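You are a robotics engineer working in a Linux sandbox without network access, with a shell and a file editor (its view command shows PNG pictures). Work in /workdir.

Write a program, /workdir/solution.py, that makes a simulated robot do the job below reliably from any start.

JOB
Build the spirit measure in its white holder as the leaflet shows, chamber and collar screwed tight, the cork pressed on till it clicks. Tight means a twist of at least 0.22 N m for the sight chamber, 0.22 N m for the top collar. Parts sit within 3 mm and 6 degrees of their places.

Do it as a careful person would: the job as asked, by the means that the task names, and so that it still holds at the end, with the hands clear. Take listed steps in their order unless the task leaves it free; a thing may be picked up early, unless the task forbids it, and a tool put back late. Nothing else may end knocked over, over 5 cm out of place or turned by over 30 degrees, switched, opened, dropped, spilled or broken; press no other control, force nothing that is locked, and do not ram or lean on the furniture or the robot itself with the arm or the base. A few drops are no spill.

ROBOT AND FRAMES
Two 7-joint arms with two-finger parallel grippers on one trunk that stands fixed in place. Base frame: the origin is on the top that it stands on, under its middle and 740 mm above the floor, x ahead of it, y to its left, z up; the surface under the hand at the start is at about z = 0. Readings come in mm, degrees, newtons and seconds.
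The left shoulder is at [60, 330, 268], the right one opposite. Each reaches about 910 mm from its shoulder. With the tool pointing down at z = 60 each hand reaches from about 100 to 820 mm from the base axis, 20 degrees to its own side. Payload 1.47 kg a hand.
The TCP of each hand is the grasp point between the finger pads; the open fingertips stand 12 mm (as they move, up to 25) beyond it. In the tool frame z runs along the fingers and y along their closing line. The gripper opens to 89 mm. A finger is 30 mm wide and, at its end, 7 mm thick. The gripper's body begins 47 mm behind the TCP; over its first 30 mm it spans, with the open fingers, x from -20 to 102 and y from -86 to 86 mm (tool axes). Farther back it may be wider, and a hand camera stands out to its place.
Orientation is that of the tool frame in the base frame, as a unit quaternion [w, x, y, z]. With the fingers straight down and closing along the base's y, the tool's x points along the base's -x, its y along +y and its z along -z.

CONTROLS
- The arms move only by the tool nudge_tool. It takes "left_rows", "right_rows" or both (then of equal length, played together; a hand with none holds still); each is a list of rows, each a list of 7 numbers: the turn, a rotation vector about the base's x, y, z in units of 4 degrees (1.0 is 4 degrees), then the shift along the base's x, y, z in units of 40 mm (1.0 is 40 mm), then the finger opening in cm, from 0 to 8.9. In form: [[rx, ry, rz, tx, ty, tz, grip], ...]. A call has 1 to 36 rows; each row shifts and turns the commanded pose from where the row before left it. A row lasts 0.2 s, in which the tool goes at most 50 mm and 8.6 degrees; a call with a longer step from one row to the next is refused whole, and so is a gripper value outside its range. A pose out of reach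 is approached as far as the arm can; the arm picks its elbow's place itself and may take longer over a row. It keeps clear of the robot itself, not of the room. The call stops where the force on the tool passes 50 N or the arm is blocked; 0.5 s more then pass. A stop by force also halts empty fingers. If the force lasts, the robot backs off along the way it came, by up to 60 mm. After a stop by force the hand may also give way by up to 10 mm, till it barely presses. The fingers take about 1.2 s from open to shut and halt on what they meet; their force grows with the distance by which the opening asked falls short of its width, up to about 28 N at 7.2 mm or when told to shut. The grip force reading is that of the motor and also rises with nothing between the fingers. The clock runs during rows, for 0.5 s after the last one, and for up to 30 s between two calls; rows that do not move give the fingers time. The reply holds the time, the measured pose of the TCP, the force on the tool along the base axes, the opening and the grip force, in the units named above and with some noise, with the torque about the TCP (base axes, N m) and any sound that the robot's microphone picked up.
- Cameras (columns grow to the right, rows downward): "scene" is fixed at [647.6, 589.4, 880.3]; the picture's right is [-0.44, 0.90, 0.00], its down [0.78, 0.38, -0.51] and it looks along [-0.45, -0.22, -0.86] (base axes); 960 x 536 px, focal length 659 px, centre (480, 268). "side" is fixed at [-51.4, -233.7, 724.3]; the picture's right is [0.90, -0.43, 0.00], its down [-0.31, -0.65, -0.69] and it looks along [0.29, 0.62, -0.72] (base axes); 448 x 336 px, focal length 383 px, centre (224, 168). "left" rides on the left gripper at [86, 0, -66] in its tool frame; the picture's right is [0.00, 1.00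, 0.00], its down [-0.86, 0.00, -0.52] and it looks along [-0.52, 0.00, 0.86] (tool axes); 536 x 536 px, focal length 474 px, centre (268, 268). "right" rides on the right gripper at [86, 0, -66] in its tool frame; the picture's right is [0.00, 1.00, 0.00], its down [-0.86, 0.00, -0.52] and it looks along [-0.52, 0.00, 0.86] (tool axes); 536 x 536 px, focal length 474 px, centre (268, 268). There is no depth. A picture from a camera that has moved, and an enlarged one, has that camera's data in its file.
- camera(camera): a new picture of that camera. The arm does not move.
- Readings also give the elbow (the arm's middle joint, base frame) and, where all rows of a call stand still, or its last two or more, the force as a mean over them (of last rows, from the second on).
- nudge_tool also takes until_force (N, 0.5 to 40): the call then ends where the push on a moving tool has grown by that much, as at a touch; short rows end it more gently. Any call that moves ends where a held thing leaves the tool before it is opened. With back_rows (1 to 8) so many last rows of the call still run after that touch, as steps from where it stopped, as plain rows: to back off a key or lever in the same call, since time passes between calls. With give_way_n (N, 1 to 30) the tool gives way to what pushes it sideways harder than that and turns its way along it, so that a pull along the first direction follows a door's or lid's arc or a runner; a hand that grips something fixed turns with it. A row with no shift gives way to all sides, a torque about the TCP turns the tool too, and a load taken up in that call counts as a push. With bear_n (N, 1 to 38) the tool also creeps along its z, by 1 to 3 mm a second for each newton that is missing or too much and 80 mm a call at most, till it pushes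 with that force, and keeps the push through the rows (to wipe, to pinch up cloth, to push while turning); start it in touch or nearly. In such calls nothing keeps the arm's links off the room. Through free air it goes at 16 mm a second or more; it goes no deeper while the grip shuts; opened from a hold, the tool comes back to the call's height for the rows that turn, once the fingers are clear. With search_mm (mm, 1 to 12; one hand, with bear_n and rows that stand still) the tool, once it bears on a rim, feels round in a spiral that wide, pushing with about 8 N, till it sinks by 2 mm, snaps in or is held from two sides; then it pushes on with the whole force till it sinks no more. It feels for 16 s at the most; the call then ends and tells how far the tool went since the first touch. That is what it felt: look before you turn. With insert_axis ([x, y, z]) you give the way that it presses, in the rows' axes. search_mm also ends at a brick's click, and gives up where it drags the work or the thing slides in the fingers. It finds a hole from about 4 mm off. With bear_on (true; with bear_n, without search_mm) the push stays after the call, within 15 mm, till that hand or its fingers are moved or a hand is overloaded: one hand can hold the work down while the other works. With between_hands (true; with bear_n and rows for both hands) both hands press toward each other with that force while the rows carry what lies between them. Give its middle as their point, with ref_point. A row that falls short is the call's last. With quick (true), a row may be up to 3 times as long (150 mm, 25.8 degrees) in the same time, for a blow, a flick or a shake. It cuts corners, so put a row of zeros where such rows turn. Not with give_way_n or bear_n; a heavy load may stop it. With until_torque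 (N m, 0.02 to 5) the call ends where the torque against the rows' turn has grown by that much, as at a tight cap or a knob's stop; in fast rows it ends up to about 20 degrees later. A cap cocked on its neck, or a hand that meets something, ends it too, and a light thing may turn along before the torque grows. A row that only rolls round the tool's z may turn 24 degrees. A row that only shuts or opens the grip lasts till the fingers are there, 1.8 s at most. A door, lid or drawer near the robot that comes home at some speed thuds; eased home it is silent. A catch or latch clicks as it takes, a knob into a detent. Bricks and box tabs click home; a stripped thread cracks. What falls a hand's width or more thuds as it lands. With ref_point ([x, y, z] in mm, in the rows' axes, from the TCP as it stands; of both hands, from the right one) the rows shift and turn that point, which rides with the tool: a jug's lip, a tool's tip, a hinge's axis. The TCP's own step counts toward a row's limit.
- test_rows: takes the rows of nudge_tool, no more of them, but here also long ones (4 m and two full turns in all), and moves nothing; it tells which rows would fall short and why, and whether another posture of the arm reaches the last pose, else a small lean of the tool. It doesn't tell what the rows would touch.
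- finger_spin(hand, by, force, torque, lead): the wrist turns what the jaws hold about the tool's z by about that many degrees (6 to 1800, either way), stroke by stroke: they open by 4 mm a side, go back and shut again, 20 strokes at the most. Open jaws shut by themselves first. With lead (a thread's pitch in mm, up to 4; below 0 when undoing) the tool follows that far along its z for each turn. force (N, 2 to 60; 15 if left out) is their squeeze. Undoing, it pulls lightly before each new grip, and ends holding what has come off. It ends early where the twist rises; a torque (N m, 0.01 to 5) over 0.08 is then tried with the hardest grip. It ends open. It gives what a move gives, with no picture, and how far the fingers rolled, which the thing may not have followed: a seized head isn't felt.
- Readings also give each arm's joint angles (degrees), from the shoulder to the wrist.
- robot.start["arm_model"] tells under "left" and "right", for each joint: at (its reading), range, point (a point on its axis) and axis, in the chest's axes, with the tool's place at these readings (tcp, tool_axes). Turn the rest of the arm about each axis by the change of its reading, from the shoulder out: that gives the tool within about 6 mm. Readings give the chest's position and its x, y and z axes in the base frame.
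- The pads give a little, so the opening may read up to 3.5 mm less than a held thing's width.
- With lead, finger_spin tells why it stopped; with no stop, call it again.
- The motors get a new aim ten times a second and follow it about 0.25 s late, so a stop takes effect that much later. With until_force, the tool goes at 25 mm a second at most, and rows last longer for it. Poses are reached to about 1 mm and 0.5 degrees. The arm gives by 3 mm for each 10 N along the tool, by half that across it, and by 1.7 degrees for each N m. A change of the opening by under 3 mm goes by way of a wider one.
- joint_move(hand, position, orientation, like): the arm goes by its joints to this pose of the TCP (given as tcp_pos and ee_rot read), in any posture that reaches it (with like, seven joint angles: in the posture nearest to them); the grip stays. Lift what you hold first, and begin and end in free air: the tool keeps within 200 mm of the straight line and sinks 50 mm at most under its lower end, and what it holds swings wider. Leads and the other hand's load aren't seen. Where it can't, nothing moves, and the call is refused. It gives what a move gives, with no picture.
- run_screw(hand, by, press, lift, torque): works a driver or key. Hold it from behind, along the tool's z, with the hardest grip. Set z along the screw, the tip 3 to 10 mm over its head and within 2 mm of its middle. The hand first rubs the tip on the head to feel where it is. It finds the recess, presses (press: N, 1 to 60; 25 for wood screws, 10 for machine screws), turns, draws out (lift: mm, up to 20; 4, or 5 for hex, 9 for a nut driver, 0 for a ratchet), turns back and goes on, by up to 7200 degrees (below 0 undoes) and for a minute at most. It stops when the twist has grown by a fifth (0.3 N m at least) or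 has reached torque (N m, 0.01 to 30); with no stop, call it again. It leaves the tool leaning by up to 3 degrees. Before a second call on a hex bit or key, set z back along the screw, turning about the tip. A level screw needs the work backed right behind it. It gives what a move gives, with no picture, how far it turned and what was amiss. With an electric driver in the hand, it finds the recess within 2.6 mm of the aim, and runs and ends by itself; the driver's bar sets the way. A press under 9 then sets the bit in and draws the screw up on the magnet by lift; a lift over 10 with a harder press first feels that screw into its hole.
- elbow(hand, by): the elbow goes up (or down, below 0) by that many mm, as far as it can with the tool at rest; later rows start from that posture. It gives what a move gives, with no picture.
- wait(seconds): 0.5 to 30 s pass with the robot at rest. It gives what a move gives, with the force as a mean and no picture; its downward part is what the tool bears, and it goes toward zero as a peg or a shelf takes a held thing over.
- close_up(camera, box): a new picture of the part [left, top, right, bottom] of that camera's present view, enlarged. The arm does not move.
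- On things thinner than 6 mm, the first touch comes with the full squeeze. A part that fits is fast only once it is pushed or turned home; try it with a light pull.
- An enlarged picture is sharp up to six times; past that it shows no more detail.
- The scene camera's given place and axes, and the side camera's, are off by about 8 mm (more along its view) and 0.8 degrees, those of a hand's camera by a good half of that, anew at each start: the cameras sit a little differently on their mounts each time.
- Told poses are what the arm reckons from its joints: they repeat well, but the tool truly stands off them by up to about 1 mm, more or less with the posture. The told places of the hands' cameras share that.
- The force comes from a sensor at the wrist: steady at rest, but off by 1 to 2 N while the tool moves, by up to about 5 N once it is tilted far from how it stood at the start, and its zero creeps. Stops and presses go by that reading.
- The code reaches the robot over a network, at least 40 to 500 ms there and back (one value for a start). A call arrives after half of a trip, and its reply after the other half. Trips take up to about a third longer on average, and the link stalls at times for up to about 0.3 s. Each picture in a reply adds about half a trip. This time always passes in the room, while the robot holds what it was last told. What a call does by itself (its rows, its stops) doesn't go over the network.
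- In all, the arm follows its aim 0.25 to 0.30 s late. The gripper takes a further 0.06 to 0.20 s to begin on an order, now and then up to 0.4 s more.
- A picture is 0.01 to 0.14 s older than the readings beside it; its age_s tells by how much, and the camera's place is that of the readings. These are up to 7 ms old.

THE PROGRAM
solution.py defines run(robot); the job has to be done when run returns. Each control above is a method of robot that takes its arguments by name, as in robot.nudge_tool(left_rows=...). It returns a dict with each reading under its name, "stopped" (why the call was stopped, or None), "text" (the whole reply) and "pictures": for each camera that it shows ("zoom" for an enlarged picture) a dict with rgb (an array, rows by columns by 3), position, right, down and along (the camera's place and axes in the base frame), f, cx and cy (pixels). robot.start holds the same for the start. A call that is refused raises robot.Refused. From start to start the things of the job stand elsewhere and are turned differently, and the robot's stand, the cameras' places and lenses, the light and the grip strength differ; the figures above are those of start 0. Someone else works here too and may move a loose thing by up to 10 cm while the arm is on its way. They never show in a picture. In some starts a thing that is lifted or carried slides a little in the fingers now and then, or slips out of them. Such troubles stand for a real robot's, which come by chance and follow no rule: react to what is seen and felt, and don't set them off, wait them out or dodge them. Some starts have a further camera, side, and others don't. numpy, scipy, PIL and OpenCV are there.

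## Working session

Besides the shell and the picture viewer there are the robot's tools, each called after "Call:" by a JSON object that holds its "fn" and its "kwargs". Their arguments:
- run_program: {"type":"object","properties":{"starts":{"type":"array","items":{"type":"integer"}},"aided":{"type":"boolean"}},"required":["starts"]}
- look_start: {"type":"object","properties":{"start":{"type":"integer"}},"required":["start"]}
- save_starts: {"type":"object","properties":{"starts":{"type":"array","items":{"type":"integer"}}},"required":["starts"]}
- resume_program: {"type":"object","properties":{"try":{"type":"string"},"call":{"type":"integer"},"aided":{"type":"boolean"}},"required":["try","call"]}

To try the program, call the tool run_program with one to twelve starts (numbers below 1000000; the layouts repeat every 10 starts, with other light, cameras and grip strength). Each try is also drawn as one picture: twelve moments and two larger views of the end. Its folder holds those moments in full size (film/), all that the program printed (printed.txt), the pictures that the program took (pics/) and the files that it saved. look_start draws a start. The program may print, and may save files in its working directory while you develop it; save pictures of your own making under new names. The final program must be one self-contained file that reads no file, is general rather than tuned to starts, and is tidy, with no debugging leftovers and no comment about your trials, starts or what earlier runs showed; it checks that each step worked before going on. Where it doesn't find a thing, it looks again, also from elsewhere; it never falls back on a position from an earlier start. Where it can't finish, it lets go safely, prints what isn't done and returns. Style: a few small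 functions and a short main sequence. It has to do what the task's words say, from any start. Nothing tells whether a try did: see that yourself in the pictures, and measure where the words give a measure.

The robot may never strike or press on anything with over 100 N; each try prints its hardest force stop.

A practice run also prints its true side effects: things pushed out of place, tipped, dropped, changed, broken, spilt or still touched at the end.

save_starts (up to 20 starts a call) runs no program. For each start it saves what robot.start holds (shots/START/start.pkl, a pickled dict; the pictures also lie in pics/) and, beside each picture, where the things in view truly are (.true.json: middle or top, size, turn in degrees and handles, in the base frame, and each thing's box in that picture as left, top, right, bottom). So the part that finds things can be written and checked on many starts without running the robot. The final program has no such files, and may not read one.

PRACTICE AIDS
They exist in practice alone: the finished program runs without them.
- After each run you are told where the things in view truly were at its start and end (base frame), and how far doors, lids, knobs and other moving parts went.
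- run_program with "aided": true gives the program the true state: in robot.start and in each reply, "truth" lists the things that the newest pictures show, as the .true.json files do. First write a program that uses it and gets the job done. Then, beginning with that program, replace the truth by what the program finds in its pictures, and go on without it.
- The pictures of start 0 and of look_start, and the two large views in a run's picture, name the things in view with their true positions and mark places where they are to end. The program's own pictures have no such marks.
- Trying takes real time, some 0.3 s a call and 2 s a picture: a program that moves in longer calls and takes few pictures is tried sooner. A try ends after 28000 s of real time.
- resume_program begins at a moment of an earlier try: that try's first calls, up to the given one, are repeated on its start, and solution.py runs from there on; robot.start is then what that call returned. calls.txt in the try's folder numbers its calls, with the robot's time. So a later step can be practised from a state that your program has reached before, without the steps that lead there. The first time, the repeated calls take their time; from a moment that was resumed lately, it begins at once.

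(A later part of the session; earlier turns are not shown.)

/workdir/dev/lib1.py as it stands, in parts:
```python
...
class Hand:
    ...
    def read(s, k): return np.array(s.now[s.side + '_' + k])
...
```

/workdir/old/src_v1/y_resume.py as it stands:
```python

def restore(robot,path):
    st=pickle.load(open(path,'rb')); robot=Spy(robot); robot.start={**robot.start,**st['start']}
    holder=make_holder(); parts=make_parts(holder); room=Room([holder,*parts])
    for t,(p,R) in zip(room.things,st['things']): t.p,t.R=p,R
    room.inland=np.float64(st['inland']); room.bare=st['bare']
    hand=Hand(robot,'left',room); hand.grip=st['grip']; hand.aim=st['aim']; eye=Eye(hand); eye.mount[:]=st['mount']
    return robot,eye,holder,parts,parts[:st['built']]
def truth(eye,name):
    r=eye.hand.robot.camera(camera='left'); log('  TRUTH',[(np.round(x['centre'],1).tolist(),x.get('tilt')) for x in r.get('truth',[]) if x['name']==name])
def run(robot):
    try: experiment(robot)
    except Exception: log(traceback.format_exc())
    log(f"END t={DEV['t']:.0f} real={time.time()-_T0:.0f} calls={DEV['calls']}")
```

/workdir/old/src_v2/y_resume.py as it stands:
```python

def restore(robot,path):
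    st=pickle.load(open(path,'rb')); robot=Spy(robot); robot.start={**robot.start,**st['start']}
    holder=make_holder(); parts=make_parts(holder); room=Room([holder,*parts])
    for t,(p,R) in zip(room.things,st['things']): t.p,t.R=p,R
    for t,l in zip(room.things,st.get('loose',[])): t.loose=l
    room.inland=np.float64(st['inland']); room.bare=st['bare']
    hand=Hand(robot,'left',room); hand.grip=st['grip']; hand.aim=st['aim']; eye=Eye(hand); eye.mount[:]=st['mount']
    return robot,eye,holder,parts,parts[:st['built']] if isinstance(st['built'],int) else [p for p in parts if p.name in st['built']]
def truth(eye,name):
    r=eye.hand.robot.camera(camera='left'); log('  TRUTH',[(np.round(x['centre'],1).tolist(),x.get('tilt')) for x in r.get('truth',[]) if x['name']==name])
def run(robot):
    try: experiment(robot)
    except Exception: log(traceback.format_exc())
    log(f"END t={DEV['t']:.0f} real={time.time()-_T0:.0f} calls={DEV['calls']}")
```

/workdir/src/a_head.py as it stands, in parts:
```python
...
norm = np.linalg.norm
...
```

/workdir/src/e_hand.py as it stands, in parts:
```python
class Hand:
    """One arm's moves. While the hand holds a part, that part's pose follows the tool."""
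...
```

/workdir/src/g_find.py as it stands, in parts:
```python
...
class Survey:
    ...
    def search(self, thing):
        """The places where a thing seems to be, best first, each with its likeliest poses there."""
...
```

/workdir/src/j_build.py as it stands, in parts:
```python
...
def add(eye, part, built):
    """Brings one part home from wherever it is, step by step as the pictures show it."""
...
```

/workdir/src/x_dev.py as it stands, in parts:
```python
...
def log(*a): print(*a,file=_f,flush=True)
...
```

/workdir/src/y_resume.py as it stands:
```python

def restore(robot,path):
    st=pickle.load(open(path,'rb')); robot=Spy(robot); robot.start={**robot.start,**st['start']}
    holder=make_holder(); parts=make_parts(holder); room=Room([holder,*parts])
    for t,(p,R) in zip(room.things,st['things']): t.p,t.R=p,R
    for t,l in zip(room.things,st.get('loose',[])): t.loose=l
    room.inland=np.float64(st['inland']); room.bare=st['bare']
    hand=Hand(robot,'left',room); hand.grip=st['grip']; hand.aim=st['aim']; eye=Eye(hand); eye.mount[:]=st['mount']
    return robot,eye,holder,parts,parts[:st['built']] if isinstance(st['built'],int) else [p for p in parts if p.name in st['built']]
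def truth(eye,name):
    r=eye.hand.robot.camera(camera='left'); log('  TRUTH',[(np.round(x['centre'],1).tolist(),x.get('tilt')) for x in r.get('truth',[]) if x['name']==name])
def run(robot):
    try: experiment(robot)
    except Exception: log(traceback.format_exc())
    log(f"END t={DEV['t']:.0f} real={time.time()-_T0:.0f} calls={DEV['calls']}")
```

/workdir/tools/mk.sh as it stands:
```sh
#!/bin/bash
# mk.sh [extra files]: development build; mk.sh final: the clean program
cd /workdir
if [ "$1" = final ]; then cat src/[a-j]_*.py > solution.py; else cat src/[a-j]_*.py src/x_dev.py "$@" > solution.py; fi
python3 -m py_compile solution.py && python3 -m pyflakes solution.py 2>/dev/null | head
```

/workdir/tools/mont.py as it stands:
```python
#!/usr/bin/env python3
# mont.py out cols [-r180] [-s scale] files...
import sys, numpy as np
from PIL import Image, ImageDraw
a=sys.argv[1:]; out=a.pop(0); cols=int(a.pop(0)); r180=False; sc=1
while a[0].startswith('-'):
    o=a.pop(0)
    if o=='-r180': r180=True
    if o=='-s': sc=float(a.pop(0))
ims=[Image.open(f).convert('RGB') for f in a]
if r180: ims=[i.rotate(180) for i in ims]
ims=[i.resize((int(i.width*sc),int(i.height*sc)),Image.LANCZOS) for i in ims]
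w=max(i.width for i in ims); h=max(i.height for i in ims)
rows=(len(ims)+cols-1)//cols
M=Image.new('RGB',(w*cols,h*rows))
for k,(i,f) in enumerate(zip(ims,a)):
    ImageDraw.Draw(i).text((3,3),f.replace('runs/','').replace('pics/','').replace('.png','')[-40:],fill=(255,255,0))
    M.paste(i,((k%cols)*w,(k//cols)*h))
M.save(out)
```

```bash
cd /workdir && d=runs/032_start104; grep -aE "^(LOCATE|ADD|PICK|SET_DOWN|PUT_ON|LET_GO|REVIEW)|TROUBLE|SEARCH valve|FIT.* valve body v" $d/log.txt | awk '/^LOCATE/{c++} c>=4' | grep -av seen_on_measure | cut -c1-250 | head -70; echo; grep -ahE "FIT inspect.* valve body" runs/03[0-2]*/log.txt | awk '{for(i=1;i<=NF;i++) if($i ~ /^m=/){m=substr($i,3); if(m+0>0.47) print}}' | cut -c1-220
```

```text
LOCATE holder call 278 t=517 real=544
REVIEW valve body call 310 t=565 real=584
  SEARCH valve body [(0.69, 348, 98, 0), (0.47, 328, 92, 0), (0.44, 368, 106, 0), (0.43, 348, 118, 0)]
ADD valve body call 320 t=590 real=619
PICK valve body call 320 t=590 real=619
  FIT pick valve body v67 m=0.53 p=[348.7  98.1  -0.2] d=[ 0.3 -0.1 -0.3] lean=0.2 yaw=-76 ERR=[  4.2 -12.1  -0.2] tilt=0
  TROUBLE in pick: the valve body is not in the fingers
  TROUBLE in add: the valve body is not in the fingers
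LET_GO  call 331 t=619 real=635
LOCATE holder call 333 t=620 real=636
REVIEW valve body call 365 t=669 real=665
  SEARCH valve body [(0.53, 370, 10, 103), (0.48, 386, 22, 103), (0.45, 368, -10, 0), (0.44, 350, 20, 0)]
  FIT inspect[0.23,0.24,0.22,0.25,0.21,0.23,0.2,0.21,0.21,0.23,0.21,0.23,0.25,0.22,0.22,0.22] valve body v72 m=0.25 p=[355.3  33.5  29.3] d=[-0.9 -0.4  1.2] lean=105.3 yaw=-160 ERR=[-7.8 -4.6 -7.6] tilt=76
  FIT inspect[0.21,0.23,0.21,0.24,0.19,0.21,0.19,0.19,0.19,0.22,0.2,0.2,0.23,0.23,0.23,0.22] valve body v74 m=0.23 p=[383.5  47.9  21.3] d=[-2.5 -1.7 -6.9] lean=99.8 yaw=-169 ERR=[ 5.5  5.5 -4.4] tilt=76
  FIT inspect[0.2,0.21,0.21,0.21,0.2,0.19,0.21,0.23,0.18,0.22,0.21,0.21,0.23,0.21,0.22,0.2] valve body v76 m=0.23 p=[333.   -7.5  29.6] d=[-35.    2.5  29.6] lean=108.7 yaw=-102 ERR=[-13.7 -22.2  -9.2] tilt=76
  FIT inspect[0.19,0.2,0.18,0.19,0.23,0.22,0.23,0.22,0.19,0.18,0.18,0.19,0.22,0.23,0.21,0.23] valve body v78 m=0.23 p=[335.5  32.7  23.9] d=[-14.5  12.7  23.9] lean=97.3 yaw=28 ERR=[-17.3  -1.5  -0.8] tilt=76
  FIT inspect[0.2,0.21,0.19,0.19,0.16,0.2,0.2,0.18,0.21,0.19,0.21,0.2,0.22,0.19,0.22,0.21] valve body v80 m=0.22 p=[378.9 -23.1  21.9] d=[-13.1 -21.1  21.9] lean=96.7 yaw=146 ERR=[14.4 -6.  -1.9] tilt=76
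  FIT inspect[0.2,0.19,0.18,0.19,0.19,0.18,0.19,0.19] valve body v82 m=0.19 p=[352.2   4.4  27.9] d=[-0.  -3.7 -0.2] lean=101.8 yaw=-44 ERR=[-3.8 14.7 -8. ] tilt=76
LET_GO  call 411 t=775 real=763
LOCATE holder call 412 t=779 real=765
REVIEW valve body call 434 t=811 real=786
  SEARCH valve body [(0.55, 376, 14, 76), (0.5, 370, -6, 0), (0.49, 356, 10, 0), (0.48, 392, 2, 0)]
  FIT inspect[0.62,0.59,0.6,0.58,0.25,0.26,0.25,0.29,0.19,0.19,0.19,0.2,0.62,0.59,0.6,0.58] valve body v90 m=0.62 p=[366.4  39.   10.1] d=[-2.5 -1.6 -1.3] lean=76.2 yaw=132 ERR=[ 0.4  0.5 -1.6] tilt=76
ADD valve body call 451 t=860 real=834
PICK valve body call 451 t=860 real=834
  FIT pick valve body v94 m=0.56 p=[366.4  38.6  10.5] d=[ 0.  -0.4 -0.9] lean=76.2 yaw=132 ERR=[ 0.6  0.2 -1.2] tilt=76
  FIT check_grip valve body v95 m=0.58 p=[375.5  17.7  84.7] d=[ 0.1  0.  -0.1] lean=75.0 yaw=122 ERR=[ 1.   0.4 -0.3] tilt=75
SET_DOWN  call 465 t=887 real=849
  FIT check_grip valve body v96 m=0.59 p=[354.  117.   47.9] d=[-0.1 -0.   0. ] lean=0.3 yaw=37 ERR=[ 0.3  0.8 -0.1] tilt=0
PICK valve body call 476 t=905 real=861
  FIT pick valve body v97 m=0.61 p=[343.3 110.5  -0. ] d=[ 1.1  0.6 -0.1] lean=0.2 yaw=37 ERR=[ 0.5  0.4 -0. ] tilt=0
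  FIT check_grip valve body v98 m=0.65 p=[342.8 110.7  83.7] d=[-0.   0.1 -0. ] lean=0.1 yaw=36 ERR=[-0.1  0.5 -0.3] tilt=0
PUT_ON valve body call 486 t=920 real=872
  FIT check_grip valve body v99 m=0.59 p=[306.8 301.3  49.5] d=[-0.  0. -0.] lean=0.2 yaw=0 ERR=[0.2 0.3 0.5] tilt=0
  FIT check_grip valve body v100 m=0.59 p=[307.3 301.4  27. ] d=[0. 0. 0.] lean=0.2 yaw=0 ERR=[0.6 1.3 0. ] tilt=0
  FIT check_grip valve body v102 m=0.58 p=[307.2 301.5  26.8] d=[-0. -0.  0.] lean=0.2 yaw=0 ERR=[ 0.6  1.4 -0.2] tilt=0
  FIT check_grip valve body v104 m=0.58 p=[306.9 301.5  26.6] d=[0. 0. 0.] lean=0.3 yaw=-0 ERR=[ 0.3  1.3 -0.4] tilt=0
  TROUBLE in put_on: the valve body does not go onto the holder
  TROUBLE in add: the valve body does not go onto the holder
LET_GO  call 502 t=939 real=888
SET_DOWN  call 503 t=940 real=890
  FIT check_grip valve body v106 m=0.65 p=[342.3 110.6  49.6] d=[-0. -0.  0.] lean=0.2 yaw=-15 ERR=[ 0.5  0.9 -0.5] tilt=0
LOCATE holder call 513 t=956 real=901
REVIEW valve body call 545 t=1003 real=929
  SEARCH valve body [(0.68, 344, 110, 0), (0.47, 326, 100, 0), (0.46, 364, 102, 0), (0.42, 548, 154, 76)]
ADD valve body call 560 t=1044 real=972
PICK valve body call 560 t=1044 real=972
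  FIT pick valve body v113 m=0.57 p=[343.  109.9  -0.2] d=[ 1.  -0.2 -0.3] lean=0.1 yaw=-15 ERR=[ 0.2  0.2 -0.2] tilt=0
  FIT check_grip valve body v114 m=0.67 p=[343.2 110.2  84.7] d=[ 0. -0. -0.] lean=0.2 yaw=-15 ERR=[ 0.4  0.6 -0.3] tilt=0
PUT_ON valve body call 572 t=1066 real=987
  FIT check_grip valve body v115 m=0.67 p=[306.8 301.6  48.7] d=[-0.  0. -0.] lean=0.3 yaw=-0 ERR=[ 0.   0.5 -0.3] tilt=0
  FIT check_grip valve body v116 m=0.63 p=[307.  301.8  26.3] d=[0. 0. 0.] lean=0.4 yaw=-0 ERR=[ 0.2  0.7 -0.7] tilt=0
  FIT check_grip valve body v118 m=0.63 p=[306.4 301.2  26.9] d=[ 0. -0.  0.] lean=0.6 yaw=0 ERR=[ 0.8  0.4 -0.1] tilt=0
  FIT measure[0.58,0.61,0.65,0.59,0.66,0.6,0.67,0.61] valve body v120 m=0.67 p=[306.5 301.2   5.8] d=[ 1.   0.6 -0.2] lean=3.7 yaw=0 ERR=[ 0.9  0.1 -0.2] tilt=0
ADD spring call 589 t=1088 real=1011
PICK spring call 589 t=1088 real=1011
PUT_ON spring call 601 t=1106 real=1024
  FIT sight_base valve body v125 m=0.60 p=[306.6 301.4   6. ] d=[0.1 0.3 0.1] lean=3.7 yaw=-0 ERR=[ 0.9  0.2 -0.1] tilt=0
  FIT sight_base valve body v127 m=0.62 p=[306.6 301.6   6.1] d=[0.  0.2 0.1] lean=3.7 yaw=-1 ERR=[0.9 0.3 0. ] tilt=0
ADD plunger call 617 t=1127 real=1046
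PICK plunger call 617 t=1127 real=1046
PUT_ON plunger call 628 t=1146 real=1058
ADD lower seal call 639 t=1162 real=1073
PICK lower seal call 639 t=1162 real=1073
PUT_ON lower seal call 650 t=1178 real=1085
  FIT sight_base valve body v139 m=0.50 p=[307.  301.3   6.2] d=[ 0.4 -0.3  0.2] lean=3.7 yaw=-0 ERR=[1.2 0.3 0.1] tilt=0
ADD sight chamber call 665 t=1198 real=1105
PICK sight chamber call 665 t=1198 real=1105
PUT_ON sight chamber call 676 t=1216 real=1118
  FIT sight_base valve body v149 m=0.49 p=[306.5 301.3   6. ] d=[-0.5 -0.  -0. ] lean=3.7 yaw=0 ERR=[ 0.7  0.3 -0.1] tilt=0

  FIT inspect[0.6,0.55,0.59,0.55,0.2,0.17,0.19,0.19,0.2,0.19,0.19,0.2,0.6] valve body v15 m=0.60 p=[364.9 240.9  -0.1] d=[-1.1  0.9 -0.1] lean=0.1 yaw=-13 ERR=[ 0.2 -0.6 -0.1] tilt=0
  FIT inspect[0.7,0.6,0.65,0.59,0.16,0.16,0.17,0.18,0.17,0.16,0.18,0.18,0.7] valve body v15 m=0.70 p=[102.  222.   -0.2] d=[ 0.  -0.  -0.2] lean=0.1 yaw=172 ERR=[ 1.7 -0.1 -0.3] tilt=0
  FIT inspect[0.66,0.59,0.63,0.59,0.19,0.21,0.21,0.21,0.2,0.2,0.19,0.19,0.66] valve body v15 m=0.66 p=[131.3 519.9   0.6] d=[-0.7 -0.1  0.6] lean=0.4 yaw=-8 ERR=[0.8 0.2 0.6] tilt=0
  FIT inspect[0.63,0.54,0.58,0.54,0.21,0.16,0.21,0.18,0.19,0.22,0.18,0.2,0.63] valve body v15 m=0.63 p=[241.9 278.6  -0. ] d=[-0.1  0.6 -0. ] lean=0.3 yaw=-52 ERR=[-1.1  0.8  0. ] tilt=0
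  FIT inspect[0.67,0.58,0.63,0.57,0.15,0.15,0.15,0.14,0.18,0.16,0.17,0.15,0.67] valve body v15 m=0.67 p=[239.1 288.2   0. ] d=[-0.9  0.2  0. ] lean=0.2 yaw=142 ERR=[1.1 0.1 0. ] tilt=0
  FIT inspect[0.62,0.56,0.61,0.56,0.2,0.18,0.19,0.18,0.17,0.18,0.2,0.19,0.63] valve body v15 m=0.63 p=[113.7 607.5   0.6] d=[-0.3 -0.5  0.6] lean=0.1 yaw=90 ERR=[-1.2 -0.1  0.6] tilt=0
  FIT inspect[0.66,0.6,0.64,0.58,0.22,0.21,0.2,0.21,0.19,0.21,0.19,0.2,0.66] valve body v15 m=0.66 p=[164.6 482.5   0.3] d=[0.6 0.5 0.3] lean=0.4 yaw=173 ERR=[0.2 0.5 0.3] tilt=0
  FIT inspect[0.67,0.59,0.64,0.6,0.18,0.17,0.19,0.13,0.13,0.14,0.14,0.14,0.67,0.59,0.64,0.6] valve body v15 m=0.67 p=[115.7 199.9  -0.3] d=[-0.3 -0.1 -0.3] lean=0.1 yaw=20 ERR=[ 0.7  0.  -0.2] tilt=0
  FIT inspect[0.59,0.5,0.55,0.5,0.17,0.15,0.15,0.15,0.13,0.12,0.13,0.14,0.59,0.51,0.55,0.5] valve body v28 m=0.59 p=[ 67.9 167.2  -0.1] d=[-0.1 -0.8 -0.1] lean=0.3 yaw=22 ERR=[ 1.  -0.5 -0.1] tilt=0
  FIT inspect[0.64,0.56,0.63,0.57,0.17,0.17,0.18,0.16,0.19,0.18,0.18,0.17,0.64,0.55,0.63,0.57] valve body v15 m=0.64 p=[ 95.2 573.1  -0.3] d=[ 1.2 -0.9 -0.3] lean=0.4 yaw=54 ERR=[ 0.   0.5 -0.3] tilt=0
  FIT inspect[0.61,0.53,0.56,0.54,0.2,0.19,0.2,0.18,0.19,0.18,0.19,0.16,0.61,0.53,0.57,0.54] valve body v15 m=0.61 p=[375.7 417.7   0.1] d=[-0.3  1.7  0.1] lean=0.4 yaw=144 ERR=[1.3 0.4 0. ] tilt=0
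  FIT inspect[0.53,0.46,0.5,0.47,0.23,0.21,0.21,0.2,0.17,0.18,0.19,0.19,0.53,0.47,0.5,0.47] valve body v25 m=0.53 p=[365.  239.9  -0.2] d=[ 1.  -0.1 -0.2] lean=0.2 yaw=-13 ERR=[ 0.2 -1.4 -0.2] tilt=0
  FIT inspect[0.58,0.5,0.55,0.51,0.2,0.23,0.2,0.21,0.22,0.23,0.24,0.23,0.57,0.5,0.55,0.51] valve body v15 m=0.57 p=[242.2 277.6   0.2] d=[ 0.2 -0.4  0.2] lean=0.5 yaw=-52 ERR=[-0.8 -0.1  0.2] tilt=0
  FIT inspect[0.67,0.58,0.64,0.56,0.16,0.15,0.16,0.16,0.18,0.16,0.17,0.18,0.67,0.58,0.63,0.56] valve body v15 m=0.67 p=[238.7 288.6   0. ] d=[-1.3 -1.4  0. ] lean=0.2 yaw=142 ERR=[0.8 0.6 0. ] tilt=0
  FIT inspect[0.64,0.57,0.61,0.56,0.19,0.21,0.21,0.19,0.18,0.2,0.18,0.17,0.64,0.57,0.61,0.56] valve body v15 m=0.64 p=[102.2 222.6  -0.2] d=[ 0.2  0.6 -0.2] lean=0.1 yaw=172 ERR=[ 1.8  0.5 -0.2] tilt=0
  FIT inspect[0.56,0.51,0.59,0.53,0.17,0.15,0.15,0.15,0.22,0.21,0.21,0.23,0.58,0.53,0.56,0.52] valve body v48 m=0.58 p=[123.2 187.9  10.9] d=[-2.2 -5.2 -0.5] lean=75.8 yaw=-44 ERR=[  4.5  -1.9 -12.8] tilt=76
  FIT inspect[0.62,0.59,0.6,0.58,0.25,0.26,0.25,0.29,0.19,0.19,0.19,0.2,0.62,0.59,0.6,0.58] valve body v90 m=0.62 p=[366.4  39.   10.1] d=[-2.5 -1.6 -1.3] lean=76.2 yaw=132 ERR=[ 0.4  0.5 -1.6] tilt=76
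  FIT inspect[0.62,0.56,0.63,0.56,0.15,0.15,0.15,0.15,0.18,0.18,0.18,0.18,0.63,0.56,0.62,0.57] valve body v17 m=0.63 p=[130.3 520.2  -0.3] d=[ 0.3  0.2 -0.3] lean=0.2 yaw=-8 ERR=[-0.2  0.3 -0.3] tilt=0
  FIT inspect[0.67,0.57,0.64,0.58,0.19,0.18,0.18,0.16,0.22,0.16,0.18,0.16,0.67,0.57,0.64,0.58] valve body v37 m=0.67 p=[266.8 208.9  -0. ] d=[ 0.8 -1.1 -0. ] lean=0.1 yaw=134 ERR=[ 0.4  0.5 -0. ] tilt=0
  FIT inspect[0.61,0.53,0.61,0.55,0.17,0.19,0.16,0.17,0.15,0.17,0.17,0.17,0.6,0.55,0.61,0.53] valve body v15 m=0.61 p=[114.8 608.   -0.6] d=[ 0.8 -0.  -0.6] lean=0.1 yaw=90 ERR=[-0.2  0.4 -0.6] tilt=0
  FIT inspect[0.67,0.61,0.65,0.59,0.18,0.17,0.17,0.18,0.15,0.16,0.15,0.14,0.67,0.61,0.65,0.59] valve body v17 m=0.67 p=[165.1 481.3   0.3] d=[ 1.1 -0.7  0.3] lean=0.3 yaw=173 ERR=[ 0.7 -0.7  0.3] tilt=0
  FIT inspect[0.62,0.56,0.59,0.55,0.22,0.18,0.19,0.18,0.23,0.22,0.2,0.19,0.62,0.56,0.59,0.55] valve body v15 m=0.62 p=[364.4 242.    0.1] d=[ 0.4 -0.   0.1] lean=0.2 yaw=-13 ERR=[-0.3  0.5  0.1] tilt=0
```

```bash
cd /workdir && d=runs/032_start104; awk '/^PUT_ON valve body call 486/{c=1} /^SET_DOWN  call 503/{c=0} /^PUT_ON valve body call 572/{c=1} /^ADD spring/{c=0} c' $d/log.txt | cut -c1-200; ls $d | grep -v '^v[0-9]' | head -40; cat $d/result* 2>/dev/null | head -50
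```

```text
PUT_ON valve body call 486 t=920 real=872
    #487 923s joint  p=[307.1 300.1 154.8] lean=0 yaw=159 gap=28.3 g=27.2 F=[-0.2  0.2 -0.7] q=[  6 -42   0 165   0  57 -15]   
    #488 924s joint  p=[306.5 300.7 114.5] lean=0 yaw=159 gap=28.3 g=27.1 F=[ 0.   0.3 -0.8] q=[  6 -37   0 169   0  48 -15]   
  FIT check_grip valve body v99 m=0.59 p=[306.8 301.3  49.5] d=[-0.  0. -0.] lean=0.2 yaw=0 ERR=[0.2 0.3 0.5] tilt=0
    #491 927s nudge 4 p=[307.3 300.1  92.8] lean=0 yaw=159 gap=28.3 g=27.7 F=[ 0.5  0.5 -0.8]    
  FIT check_grip valve body v100 m=0.59 p=[307.3 301.4  27. ] d=[0. 0. 0.] lean=0.2 yaw=0 ERR=[0.6 1.3 0. ] tilt=0
  FIT sight_base holder v101 m=0.64 p=[305.8 301.    0.1] d=[ 0.2 -0.   0.1] lean=0.6 yaw=-0 
    #493 928s nudge 4 p=[307.1 300.1  88.6] lean=0 yaw=158 gap=28.3 g=27.3 F=[-0.2  1.1 -0.8]    
    #494 930s nudge 4 p=[307.7 299.9  85.6] lean=0 yaw=158 gap=28.3 g=28.1 F=[0.1 0.4 0.4]  stopped in row 2 (left hand): the force on the tool changed by as much as was asked; the c  
    #495 931s nudge 4 p=[307.3 300.2  92.2] lean=0 yaw=159 gap=28.3 g=27.3 F=[ 0.2  0.5 -1.1]    
  FIT check_grip valve body v102 m=0.58 p=[307.2 301.5  26.8] d=[-0. -0.  0.] lean=0.2 yaw=0 ERR=[ 0.6  1.4 -0.2] tilt=0
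  FIT sight_base holder v103 m=0.64 p=[305.9 301.    0.1] d=[0.1 0.1 0.1] lean=0.7 yaw=-0 
    #497 933s nudge 4 p=[307.3 300.1  88.5] lean=0 yaw=159 gap=28.3 g=27.8 F=[ 0.3  0.7 -0.9]    
    #498 934s nudge 4 p=[307.3 300.   84.9] lean=0 yaw=159 gap=28.3 g=27.4 F=[-0.8  0.2 -0.3]  stopped in row 2 (left hand): the force on the tool changed by as much as was asked; the c  
    #499 936s nudge 4 p=[307.2 300.3  92.3] lean=0 yaw=158 gap=28.3 g=27.6 F=[ 0.3  0.6 -1.2]    
  FIT check_grip valve body v104 m=0.58 p=[306.9 301.5  26.6] d=[0. 0. 0.] lean=0.3 yaw=-0 ERR=[ 0.3  1.3 -0.4] tilt=0
  FIT sight_base holder v105 m=0.65 p=[305.9 300.9   0.1] d=[-0.  -0.1  0.1] lean=0.7 yaw=-0 
    #501 937s nudge 4 p=[307.2 300.4  88.2] lean=1 yaw=158 gap=28.3 g=27.7 F=[ 0.   0.4 -0.3]    
    #502 939s nudge 4 p=[307.4 300.2  85.6] lean=1 yaw=158 gap=28.3 g=27.2 F=[0.  0.7 0.1]  stopped in row 2 (left hand): the force on the tool changed by as much as was asked; the c  
  TROUBLE in put_on: the valve body does not go onto the holder
  TROUBLE in add: the valve body does not go onto the holder
LET_GO  call 502 t=939 real=888
    #503 940s nudge  p=[306.4 299.7 125.1] lean=1 yaw=158 gap=28.3 g=27.2 F=[ 0.2  0.2 -1.1]    
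PUT_ON valve body call 572 t=1066 real=987
    #573 1069s joint  p=[306.6 302.7 153.6] lean=0 yaw=-120 gap=28.8 g=27.5 F=[ 0.3  0.3 -0.7] q=[  6 -42   0 165   0  57  66]   
    #574 1070s joint  p=[306.8 301.9 113.9] lean=0 yaw=-120 gap=28.8 g=27.2 F=[ 0.1  0.1 -1.2] q=[  6 -37   1 169   0  47  66]   
  FIT check_grip valve body v115 m=0.67 p=[306.8 301.6  48.7] d=[-0.  0. -0.] lean=0.3 yaw=-0 ERR=[ 0.   0.5 -0.3] tilt=0
    #577 1072s nudge 4 p=[306.9 302.2  91.2] lean=0 yaw=-120 gap=28.8 g=27.9 F=[ 0.1  0.3 -1. ]    
  FIT check_grip valve body v116 m=0.63 p=[307.  301.8  26.3] d=[0. 0. 0.] lean=0.4 yaw=-0 ERR=[ 0.2  0.7 -0.7] tilt=0
  FIT sight_base holder v117 m=0.67 p=[305.3 300.4  -0.3] d=[-0.6 -0.5 -0.3] lean=0.3 yaw=-0 
    #579 1074s nudge 4 p=[306.6 302.1  87.3] lean=0 yaw=-120 gap=28.8 g=27.2 F=[ 0.1  0.5 -0.9]    
    #580 1076s nudge 4 p=[306.6 302.4  84.1] lean=0 yaw=-120 gap=28.8 g=27.0 F=[-0.1 -0.6  1.5]    
    #581 1077s nudge 4 p=[306.3 302.2  83.8] lean=0 yaw=-120 gap=28.8 g=27.0 F=[ 0.3 -0.2  0.1]  stopped in row 3 (left hand): the force on the tool changed by as much as was asked; the c  
    #582 1078s nudge 4 p=[306.4 301.9  91.9] lean=0 yaw=-119 gap=28.8 g=27.4 F=[ 0.6  0.4 -0.9]    
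  FIT check_grip valve body v118 m=0.63 p=[306.4 301.2  26.9] d=[ 0. -0.  0.] lean=0.6 yaw=0 ERR=[ 0.8  0.4 -0.1] tilt=0
  FIT sight_base holder v119 m=0.68 p=[305.6 300.6  -0.1] d=[ 0.2  0.2 -0.1] lean=0.3 yaw=-0 
    #584 1080s nudge 4 p=[306.1 302.3  87.9] lean=0 yaw=-119 gap=28.8 g=27.6 F=[ 0.3  0.8 -1.1]    
    #585 1081s nudge 4 p=[306.5 302.1  83.8] lean=0 yaw=-119 gap=28.8 g=27.6 F=[ 0.7 -0.1  0.4]    
    #586 1085s nudge 4 p=[306.5 301.9  70.9] lean=0 yaw=-119 gap=28.8 g=27.1 F=[0.3 0.9 0.3]  stopped in row 15 (left hand): the force on the tool changed by as much as was asked; the   
    #587 1086s nudge  p=[306.5 301.9  70.8] lean=0 yaw=-119 gap=44.0 g=0.2 F=[0.3 0.7 0.1]    
    #588 1088s nudge  p=[306.3 301.9 145.8] lean=0 yaw=-119 gap=44.0 g=0.1 F=[ 0.3  0.5 -0.1]    
  FIT measure[0.58,0.61,0.65,0.59,0.66,0.6,0.67,0.61] valve body v120 m=0.67 p=[306.5 301.2   5.8] d=[ 1.   0.6 -0.2] lean=3.7 yaw=0 ERR=[ 0.9  0.1 -0.2] tilt=0
cal.pkl
calls.txt
chart_175.png
chart_219.png
chart_320.png
chart_411.png
chart_451.png
chart_560.png
chart_84.png
film
film.png
log.txt
pics
printed.txt
solution.py
state_176.pkl
state_2.pkl
state_219.pkl
state_278.pkl
state_320.pkl
state_333.pkl
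state_412.pkl
state_451.pkl
state_513.pkl
state_560.pkl
state_589.pkl
state_617.pkl
state_639.pkl
state_665.pkl
state_694.pkl
state_721.pkl
state_750.pkl
state_777.pkl
state_84.pkl
state_99.pkl
survey_132.pkl
survey_198.pkl
survey_31.pkl
survey_310.pkl
survey_365.pkl
```

```bash
cd /workdir && d=runs/032_start104; python3 tools/mont.py /tmp/m.png 3 $d/v100.jpg $d/v101.jpg $d/v103.jpg $d/v116.jpg $d/v119.jpg $d/v120.jpg
```

```text
(no output)
```

View /tmp/m.png

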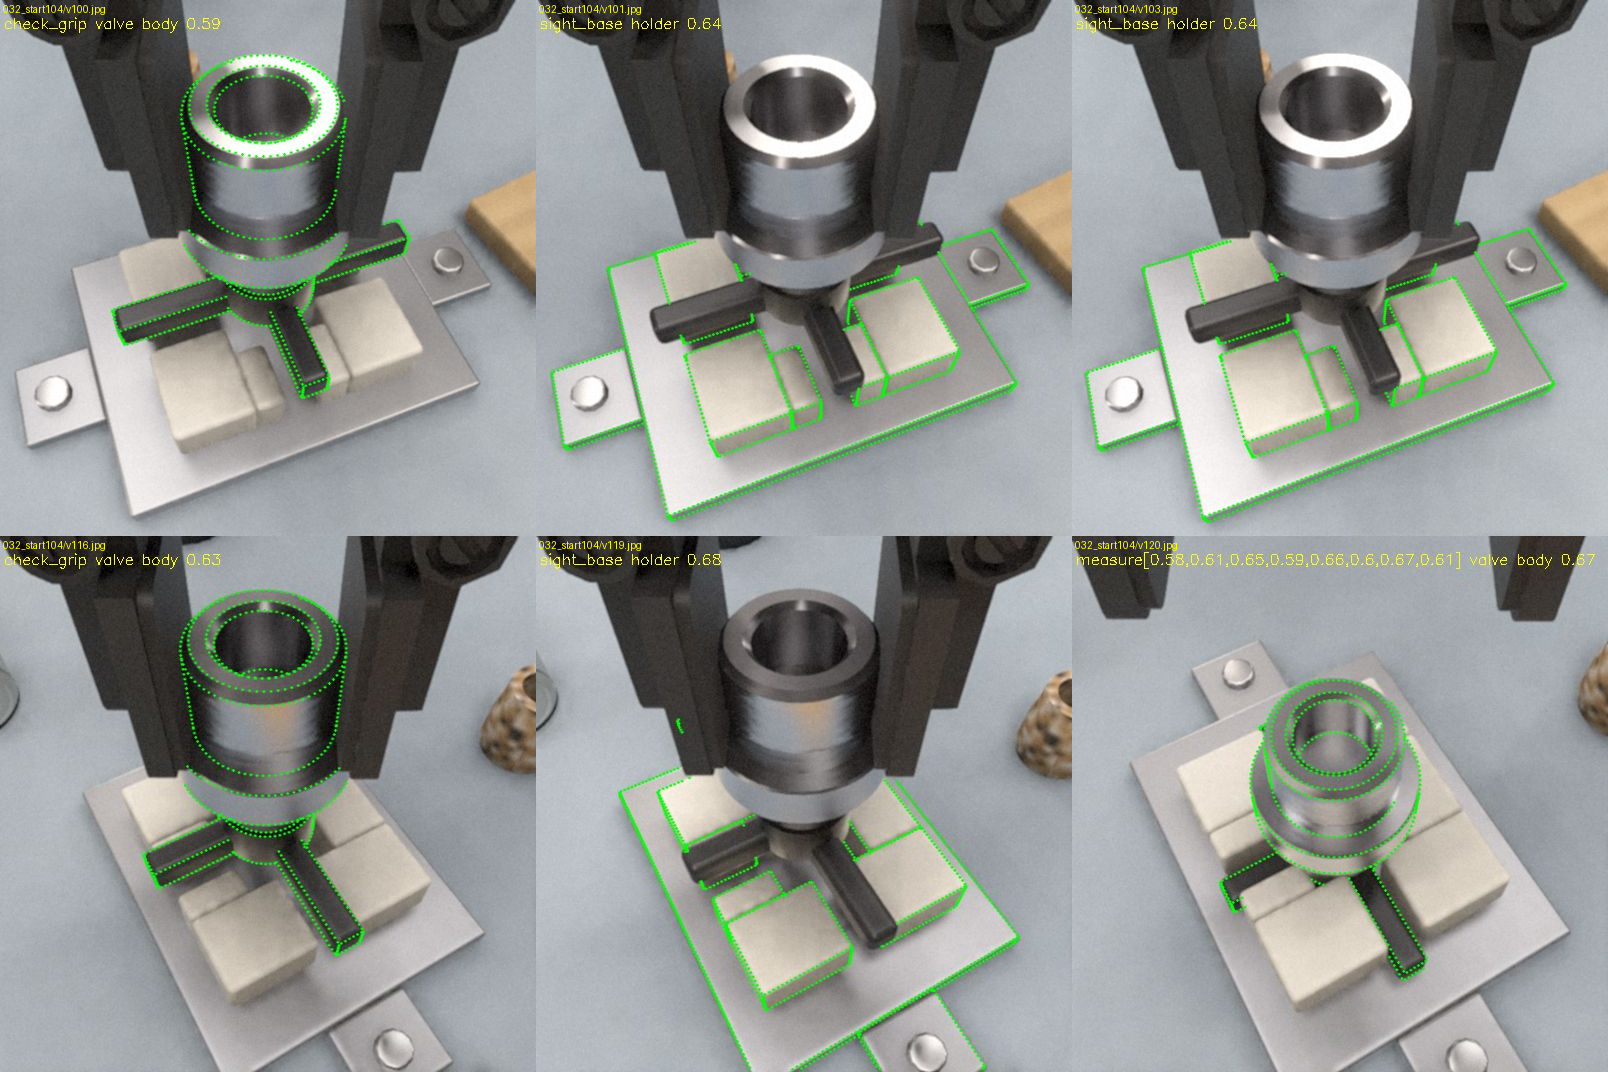

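```bash
cd /workdir && cat > an/track.py <<'EOF'
import re,sys,glob,numpy as np
np.set_printoptions(precision=1,suppress=True,linewidth=200)
def vec(s,k): m=re.search(k+r'=\[([^\]]*)\]',s); return np.array(m.group(1).split(),float)
for f in sorted(glob.glob('runs/%s/log.txt'%sys.argv[1])):
    L=open(f,errors='ignore').read().split('\n'); tcp=None; out=[]
    for i,l in enumerate(L):
        if l.startswith('    #'): tcp=vec(l,' p')
        if 'FIT sight_base' in l and 'FIT check_grip' in L[i-1] and L[i+1].startswith('    #') and L[i+2].startswith('    #'):
            part=vec(L[i-1],' p'); name=L[i-1].split('check_grip ')[1].split(' v')[0]
            base=vec(l,' p')
            e1=(part+vec(L[i+1],' p')-tcp-base)[:2]; e2=(part+vec(L[i+2],' p')-tcp-base)[:2]
            out.append(f"{name.split()[-1][:4]}{np.linalg.norm(e1):.1f}/{np.linalg.norm(e2):.1f}")
    print(f.split('/')[1],' '.join(out))
EOF
python3 an/track.py '03[0-2]*'
```

```text
030_start3 body1.2/0.9 spri0.1/0.5 plun1.9/1.8 seal1.6/1.1
030_start4 body1.9/1.8 spri0.5/0.8 plun1.9/2.0 seal1.6/1.6 seal1.7/1.4 plun0.8/0.7 cham1.4/0.9 seal0.4/0.6 coll1.7/1.4 ring0.9/0.6 cork0.9/0.9
030_start5 body1.2/1.0 body0.5/0.6 spri1.5/1.5 plun1.6/1.5 plun1.2/1.9 seal1.6/1.6 cham1.3/0.9 seal1.5/1.8 coll0.9/1.1 ring1.4/1.1 cork0.7/0.5
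030_start6 body0.5/0.9 body1.2/0.9
030_start7 body0.6/0.8
030_start8 body1.6/1.4 spri0.7/1.2 plun0.2/0.9 cham0.6/0.4 seal1.4/1.0 coll0.6/0.4 ring1.3/0.9 cork1.5/1.7
030_start9 body0.3/0.1 spri0.2/0.3 plun0.6/0.7 seal0.5/0.3 cham0.5/0.4 seal0.5/1.1 coll0.9/0.9 ring1.2/1.2 cork1.4/1.3
031_start100 body2.3/1.3 spri2.3/2.1 spri1.9/0.9 plun1.5/1.9 seal2.1/2.4 seal1.5/1.9 cham1.6/1.3 seal1.7/2.2 coll1.6/1.3 ring3.7/3.3 cork2.6/2.5
031_start101 body0.8/0.8 spri1.4/1.7 plun0.9/0.7 seal1.8/1.1 cham1.6/0.9 seal0.5/0.6 coll0.8/1.1 ring1.0/0.6 cork0.8/0.7
031_start102 body0.8/0.3 spri0.8/1.3 plun1.2/1.2 seal0.6/0.8 cham1.5/1.1 seal1.3/1.0 coll0.9/0.9 ring0.8/0.6 cork0.7/0.5
031_start103 body1.0/1.8 spri0.6/1.1 plun1.6/1.5 seal0.4/0.9 cham1.3/1.2 seal0.8/0.3 coll0.4/0.3 ring0.4/0.8 cork2.4/2.0
031_start106 body0.5/0.9 spri1.0/1.0 plun1.8/1.8 plun0.8/0.6 seal0.9/1.3 cham1.3/0.9 seal0.9/1.1 coll0.9/1.0 ring2.3/2.3 cork1.6/1.9
031_start107 body0.9/0.8
032_start104 body0.7/1.4 body0.2/0.1 body0.7/1.1 body1.4/1.9 body1.4/1.3 body1.2/1.3 body1.9/2.1 body1.1/1.2 spri1.9/1.9 spri0.7/0.7 plun1.0/1.3 seal0.7/0.5 cham2.1/1.8 seal0.7/0.7 coll1.8/1.6 ring1.7/1.4 cork2.1/2.5
032_start105 body1.3/0.9 body1.0/1.1 body0.8/0.8 spri1.0/1.1 plun2.8/2.7 seal1.9/2.1 seal1.4/1.6 cham1.0/0.7 seal0.2/0.4 coll0.6/0.4 ring0.3/0.8 cork0.8/0.6
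032_start107 body0.2/0.1 spri1.2/1.0 plun1.0/1.4 seal1.9/1.7 cham1.4/1.1 seal0.7/0.4 coll0.4/0.4 ring1.1/0.6 cork1.3/1.0
032_start108 body0.4/0.8 spri1.4/1.3 plun1.4/1.1 seal1.7/1.5 cham1.7/1.4 seal0.7/0.5 coll0.7/1.1 ring1.1/1.2 cork0.6/0.7
032_start109 body1.4/1.4 spri1.8/1.4 plun2.5/2.2 seal0.9/0.7 cham0.3/0.8 seal0.9/1.5 coll0.9/1.0 ring1.7/1.9 cork1.5/1.4
032_start113 body0.8/0.7 spri0.5/0.1 plun1.4/2.1 seal0.7/0.4 cham0.8/0.6 seal0.7/0.9 coll0.4/0.4 ring0.5/0.6 cork0.9/0.8
```

```bash
cd /workdir && cat > /tmp/e_track.py <<'EOF'
import numpy as np
from scipy.spatial.transform import Rotation as Rot
np.set_printoptions(precision=2,suppress=True,linewidth=200)
def run(robot):
    r=robot.start; g=2.08
    def pose(r): return np.array(r['left_tcp_pos']),Rot.from_quat(np.roll(r['left_ee_rot'],-1))
    p0,R0=pose(r); aim=np.zeros(3); print(p0, r['left_finger_gap'])
    def mv(d,n=1,**k):
        nonlocal aim
        d=np.array(d,float); aim+=d
        r=robot.nudge_tool(left_rows=[[0,0,0,*(d/n/40).tolist(),g]]*n,**k); p,R=pose(r)
        print(d,k,'err',p-p0-aim,'rot',(R*R0.inv()).as_rotvec(degrees=True),np.round(r['left_joint angles'],2),r['stopped'] or '')
        return p-p0-aim
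    mv([0,0,0]); mv([0,0,0],5)
    mv([0,0,-20],5,until_force=4); mv([0,0,0],5)
    for _ in range(3): mv([-.5,0,0])
    for _ in range(6): mv([.5,0,0])
    mv([-1.5,0,0])
    for _ in range(3): mv([0,-.5,0])
    for _ in range(6): mv([0,.5,0])
    mv([0,-1.5,0])
    mv([0,0,12],3); mv([0,0,-4],4,until_force=4);  mv([0,0,-4],4,until_force=4); mv([0,0,-4],4,until_force=4)
    mv([0,0,12],3); e=mv([0,0,-4],1,until_force=4)
    for _ in range(4): e=mv([-e[0],-e[1],-2],2,until_force=4)
    print(r['text'])
EOF
cp /tmp/e_track.py solution.py
```

```text
(no output)
```

Call:
{"fn": "resume_program", "kwargs": {"try": "032_start104", "call": 488, "aided": true}}

```text
start 104: the program ran to its end; ended at 963 s after 34 calls; force stops 0; side effects: valve body is still touched; picture: runs/033_start104/film.png
truly, at the start (base frame, mm): valve body middle [94.0, 223.0, 30.0], turned 82.0 degrees; valve spring middle [225.0, 561.0, 13.0], turned -162.0 degrees; plunger middle [364.0, 549.0, 25.0], turned -43.0 degrees; chamber seal middle [306.0, 497.0, 21.0], turned 8.0 degrees; chamber seal middle [318.0, 418.0, 21.0], turned 8.0 degrees; size ring middle [425.0, 280.0, 6.0], turned 66.0 degrees; sight chamber middle [368.0, 191.0, 34.0], turned 141.0 degrees; top collar middle [249.0, 122.0, 27.0], turned 150.0 degrees; bottle cork middle [208.0, 301.0, 13.0], turned -6.0 degrees; drying board middle [352.0, 463.0, 16.0], turned -82.0 degrees; divider middle [380.0, 645.0, 34.0], turned 180.0 degrees; measure leaflet middle [593.0, 321.0, 133.0], turned -91.0 degrees; shaker mat middle [255.0, -65.0, 3.0], turned -90.0 degrees; divider rest middle [380.0, 645.0, 10.0], turned 180.0 degrees; shaker leaflet middle [559.0, -280.0, 133.0], turned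 -90.0 degrees; straw cup middle [513.0, 650.0, 35.0], turned 0.0 degrees
truly, at the end (base frame, mm): valve body middle [313.0, 301.0, 59.0], turned -90.0 degrees; valve spring middle [225.0, 561.0, 13.0], turned -162.0 degrees; plunger middle [364.0, 549.0, 25.0], turned -43.0 degrees; chamber seal middle [306.0, 497.0, 21.0], turned 8.0 degrees; chamber seal middle [318.0, 418.0, 21.0], turned 8.0 degrees; size ring middle [425.0, 280.0, 6.0], turned 66.0 degrees; sight chamber middle [368.0, 191.0, 34.0], turned 141.0 degrees; top collar middle [249.0, 122.0, 27.0], turned 150.0 degrees; bottle cork middle [208.0, 301.0, 13.0], turned -6.0 degrees; drying board middle [352.0, 463.0, 16.0], turned -82.0 degrees; measure leaflet middle [607.0, 312.0, 133.0], turned -89.0 degrees; grip block middle [335.0, -480.0, 61.0], turned -90.0 degrees; divider middle [380.0, 645.0, 34.0], turned 180.0 degrees; divider rest middle [380.0, 645.0, 10.0], turned 180.0 degrees; mixing ball middle [335.0, -558.0, 26.0], turned 0.0 degrees; shaker mat middle [255.0, -65.0, 3.0], turned -90.0 degrees
[ 0.5  0.1 -0.2] rot [0. 0. 0.] [  6.7 -33.    0.5 170.7   0.4  42.1 -14.5] 
[0.  0.5 0. ] {} err [ 0.6 -0.4 -0.1] rot [0. 0. 0.] [  6.7 -33.1   0.5 170.7   0.4  42.1 -14.5] 
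[0.  0.5 0. ] {} err [ 0.5 -0.9 -0.1] rot [0. 0. 0.] [  6.7 -33.1   0.5 170.7   0.4  42.1 -14.5] 
[0.  0.5 0. ] {} err [ 0.5  0.1 -0.4] rot [0. 0. 0.] [  6.5 -33.1   0.3 170.8   0.3  42.1 -14.7] 
[0.  0.5 0. ] {} err [ 0.5 -0.4 -0.4] rot [0. 0. 0.] [  6.5 -33.1   0.3 170.8   0.3  42.1 -14.7] 
[0.  0.5 0. ] {} err [ 0.8 -0.1  0.5] rot [0. 0. 0.] [  6.4 -33.2   0.2 170.7   0.2  42.2 -14.9] 
[ 0.  -1.5  0. ] {} err [ 0.1  0.5 -0.1] rot [0. 0. 0.] [  6.5 -33.2   0.3 170.8   0.3  42.1 -14.7] 
[ 0.  0. 12.] {} err [0.2 0.1 0.1] rot [0. 0. 0.] [  6.5 -35.6   0.3 169.8   0.3  45.6 -14.7] 
[ 0.  0. -4.] {'until_force': 4} err [ 0.5  0.2 -0.1] rot [0. 0. 0.] [  6.5 -34.8   0.3 170.1   0.3  44.4 -14.7] 
[ 0.  0. -4.] {'until_force': 4} err [ 1.  -0.4 -0.1] rot [0. 0. 0.] [  6.6 -33.8   0.4 170.4   0.3  43.2 -14.6] 
[ 0.  0. -4.] {'until_force': 4} err [ 0.   0.2 -0.2] rot [0. 0. 0.] [  6.5 -33.3   0.3 170.9   0.3  42.2 -14.7] 
[ 0.  0. 12.] {} err [ 0.5 -0.4 -0.3] rot [-0.02 -0.11  0.  ] [  6.6 -35.4   0.4 169.8   0.3  45.3 -14.6] 
[ 0.  0. -4.] {'until_force': 4} err [ 0.4 -0.5  0.1] rot [0. 0. 0.] [  6.6 -34.7   0.4 170.1   0.3  44.4 -14.6] 
[-0.4  0.5 -2. ] {'until_force': 4} err [-0.3 -0.2 -0.4] rot [0. 0. 0.] [  6.5 -34.5   0.3 170.5   0.3  43.9 -14.7] 
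[ 0.3  0.2 -2. ] {'until_force': 4} err [-0.2 -0.3  0.2] rot [0. 0. 0.] [  6.5 -34.1   0.3 170.5   0.3  43.4 -14.7] 
[ 0.2  0.3 -2. ] {'until_force': 4} err [ 0.1  0.  -0.3] rot [0. 0. 0.] [  6.4 -33.5   0.2 170.7   0.2  42.6 -14.8] 
[-0.1 -0.  -2. ] {'until_force': 4} err [ 0.3 -0.2  0.3] rot [0. 0. 0.] [  6.4 -33.2   0.2 170.8   0.2  42.2 -14.8] 
t: 924.0
left_tcp_pos: [306.7, 300.3, 114.8]
left_ee_rot: [0.0, 0.983, -0.185, 0.002]
left_contact_force: [0.0, 0.3, -0.8]
left_ft_torque: [-0.03, 0.01, -0.01]
left_finger_gap: 28.3
left_gripper_force: 27.2
left_joint angles: [6.5, -37.1, 0.4, 169.2, 0.3, 47.7, -14.7]
left_elbow: [-74.0, 345.0, 534.0]
right_tcp_pos: [329.5, -519.9, 399.9]
right_ee_rot: [0.001, 1.0, 0.002, 0.001]
right_contact_force: [0.2, -0.1, 0.6]
right_ft_torque: [0.01, 0.01, -0.01]
right_finger_gap: 88.8
right_gripper_force: 0.1
right_joint angles: [-32.7, -26.8, -1.7, 114.2, -0.8, 92.5, -34.4]
right_elbow: [-13.0, -285.0, 553.0]
chest position: [0.0, 0.0, 267.9]
chest axes: [[1.0, 0.0, 0.0], [0.0, 1.0, 0.0], [0.0, 0.0, 1.0]]
```

```bash
cd /workdir && head -24 runs/033_start104/printed.txt | cut -c1-200
```

```text
[306.7 300.3 114.8] 28.3
[0. 0. 0.] {} err [ 0.1 -0.1  0.2] rot [0. 0. 0.] [  6.5 -37.1   0.4 169.1   0.3  47.7 -14.7] 
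[0. 0. 0.] {} err [ 0.1 -0.1  0.2] rot [0. 0. 0.] [  6.5 -37.1   0.4 169.1   0.3  47.7 -14.7] 
[  0.   0. -20.] {'until_force': 4} err [ 0.3 -0.3 -0.2] rot [0. 0. 0.] [  6.6 -33.1   0.4 170.7   0.4  42.1 -14.6] 
[0. 0. 0.] {} err [ 0.3 -0.2 -0.2] rot [0. 0. 0.] [  6.6 -33.2   0.4 170.8   0.4  42.1 -14.6] 
[-0.5  0.   0. ] {} err [ 0.8 -0.2 -0.2] rot [0. 0. 0.] [  6.6 -33.2   0.4 170.8   0.4  42.1 -14.6] 
[-0.5  0.   0. ] {} err [ 0.5  0.4 -0.2] rot [0. 0. 0.] [  6.5 -33.4   0.4 171.    0.3  42.2 -14.7] 
[-0.5  0.   0. ] {} err [ 0.4 -0.8  0.4] rot [0. 0. 0.] [  6.6 -33.7   0.5 171.    0.4  42.4 -14.5] 
[0.5 0.  0. ] {} err [0.4 0.2 0. ] rot [0. 0. 0.] [  6.5 -33.5   0.3 171.    0.3  42.3 -14.7] 
[0.5 0.  0. ] {} err [ 0.6 -0.4 -0.2] rot [0. 0. 0.] [  6.6 -33.2   0.4 170.8   0.4  42.1 -14.6] 
[0.5 0.  0. ] {} err [ 0.1 -0.4 -0.2] rot [0. 0. 0.] [  6.6 -33.2   0.4 170.8   0.4  42.1 -14.6] 
[0.5 0.  0. ] {} err [-0.4 -0.4 -0.2] rot [0. 0. 0.] [  6.6 -33.2   0.4 170.8   0.4  42.1 -14.6] 
[0.5 0.  0. ] {} err [0.4 0.  0. ] rot [-0.02 -0.11  0.  ] [  6.5 -32.9   0.4 170.6   0.3  42.1 -14.7] 
[0.5 0.  0. ] {} err [-0.2  0.  -0.1] rot [0. 0. 0.] [  6.5 -32.9   0.4 170.6   0.3  42.1 -14.7] 
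[-1.5  0.   0. ] {} err [-0.2 -0.3 -0.2] rot [-0.02 -0.11  0.  ] [  6.6 -33.3   0.4 170.9   0.4  42.1 -14.6] 
[ 0.  -0.5  0. ] {} err [-0.2  0.2 -0.2] rot [0. 0. 0.] [  6.6 -33.2   0.4 170.9   0.4  42.2 -14.6] 
[ 0.  -0.5  0. ] {} err [ 0.7 -0.1 -0.7] rot [0. 0. 0.] [  6.7 -32.9   0.5 170.7   0.4  42.  -14.5] 
[ 0.  -0.5  0. ] {} err [ 0.2 -0.1  0.3] rot [0. 0. 0.] [  6.8 -33.3   0.6 170.8   0.5  42.2 -14.4] 
[0.  0.5 0. ] {} err [ 0.5  0.1 -0.2] rot [0. 0. 0.] [  6.7 -33.    0.5 170.7   0.4  42.1 -14.5] 
[0.  0.5 0. ] {} err [ 0.6 -0.4 -0.1] rot [0. 0. 0.] [  6.7 -33.1   0.5 170.7   0.4  42.1 -14.5] 
[0.  0.5 0. ] {} err [ 0.5 -0.9 -0.1] rot [0. 0. 0.] [  6.7 -33.1   0.5 170.7   0.4  42.1 -14.5] 
[0.  0.5 0. ] {} err [ 0.5  0.1 -0.4] rot [0. 0. 0.] [  6.5 -33.1   0.3 170.8   0.3  42.1 -14.7] 
[0.  0.5 0. ] {} err [ 0.5 -0.4 -0.4] rot [0. 0. 0.] [  6.5 -33.1   0.3 170.8   0.3  42.1 -14.7] 
[0.  0.5 0. ] {} err [ 0.8 -0.1  0.5] rot [0. 0. 0.] [  6.4 -33.2   0.2 170.7   0.2  42.2 -14.9] 
```

```bash
cd /workdir && cat > ex/e20.py <<'EOF'
_gl=Hand.glide
def glide(s,p,R=None,*a,**k):
    R0=s.aim[1] if R is None else R; a0=s.aim[0]-s.p; r=_gl(s,p,R,*a,**k)
    with np.printoptions(precision=2): log('      glide to',p,'aim-p before',a0,'err',s.p-p,Rot.from_matrix(s.R@R0.T).as_rotvec(degrees=True),'held',s.held and s.held.p)
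    return r
Hand.glide=glide
def experiment(robot):
    robot,eye,holder,parts,built=restore(robot,'/workdir/runs/032_start104/state_560.pkl')
    add(eye,parts[0],built); built.append(parts[0]); add(eye,parts[1],built)
EOF
tools/mk.sh src/y_resume.py ex/e20.py
```

```text
(no output)
```

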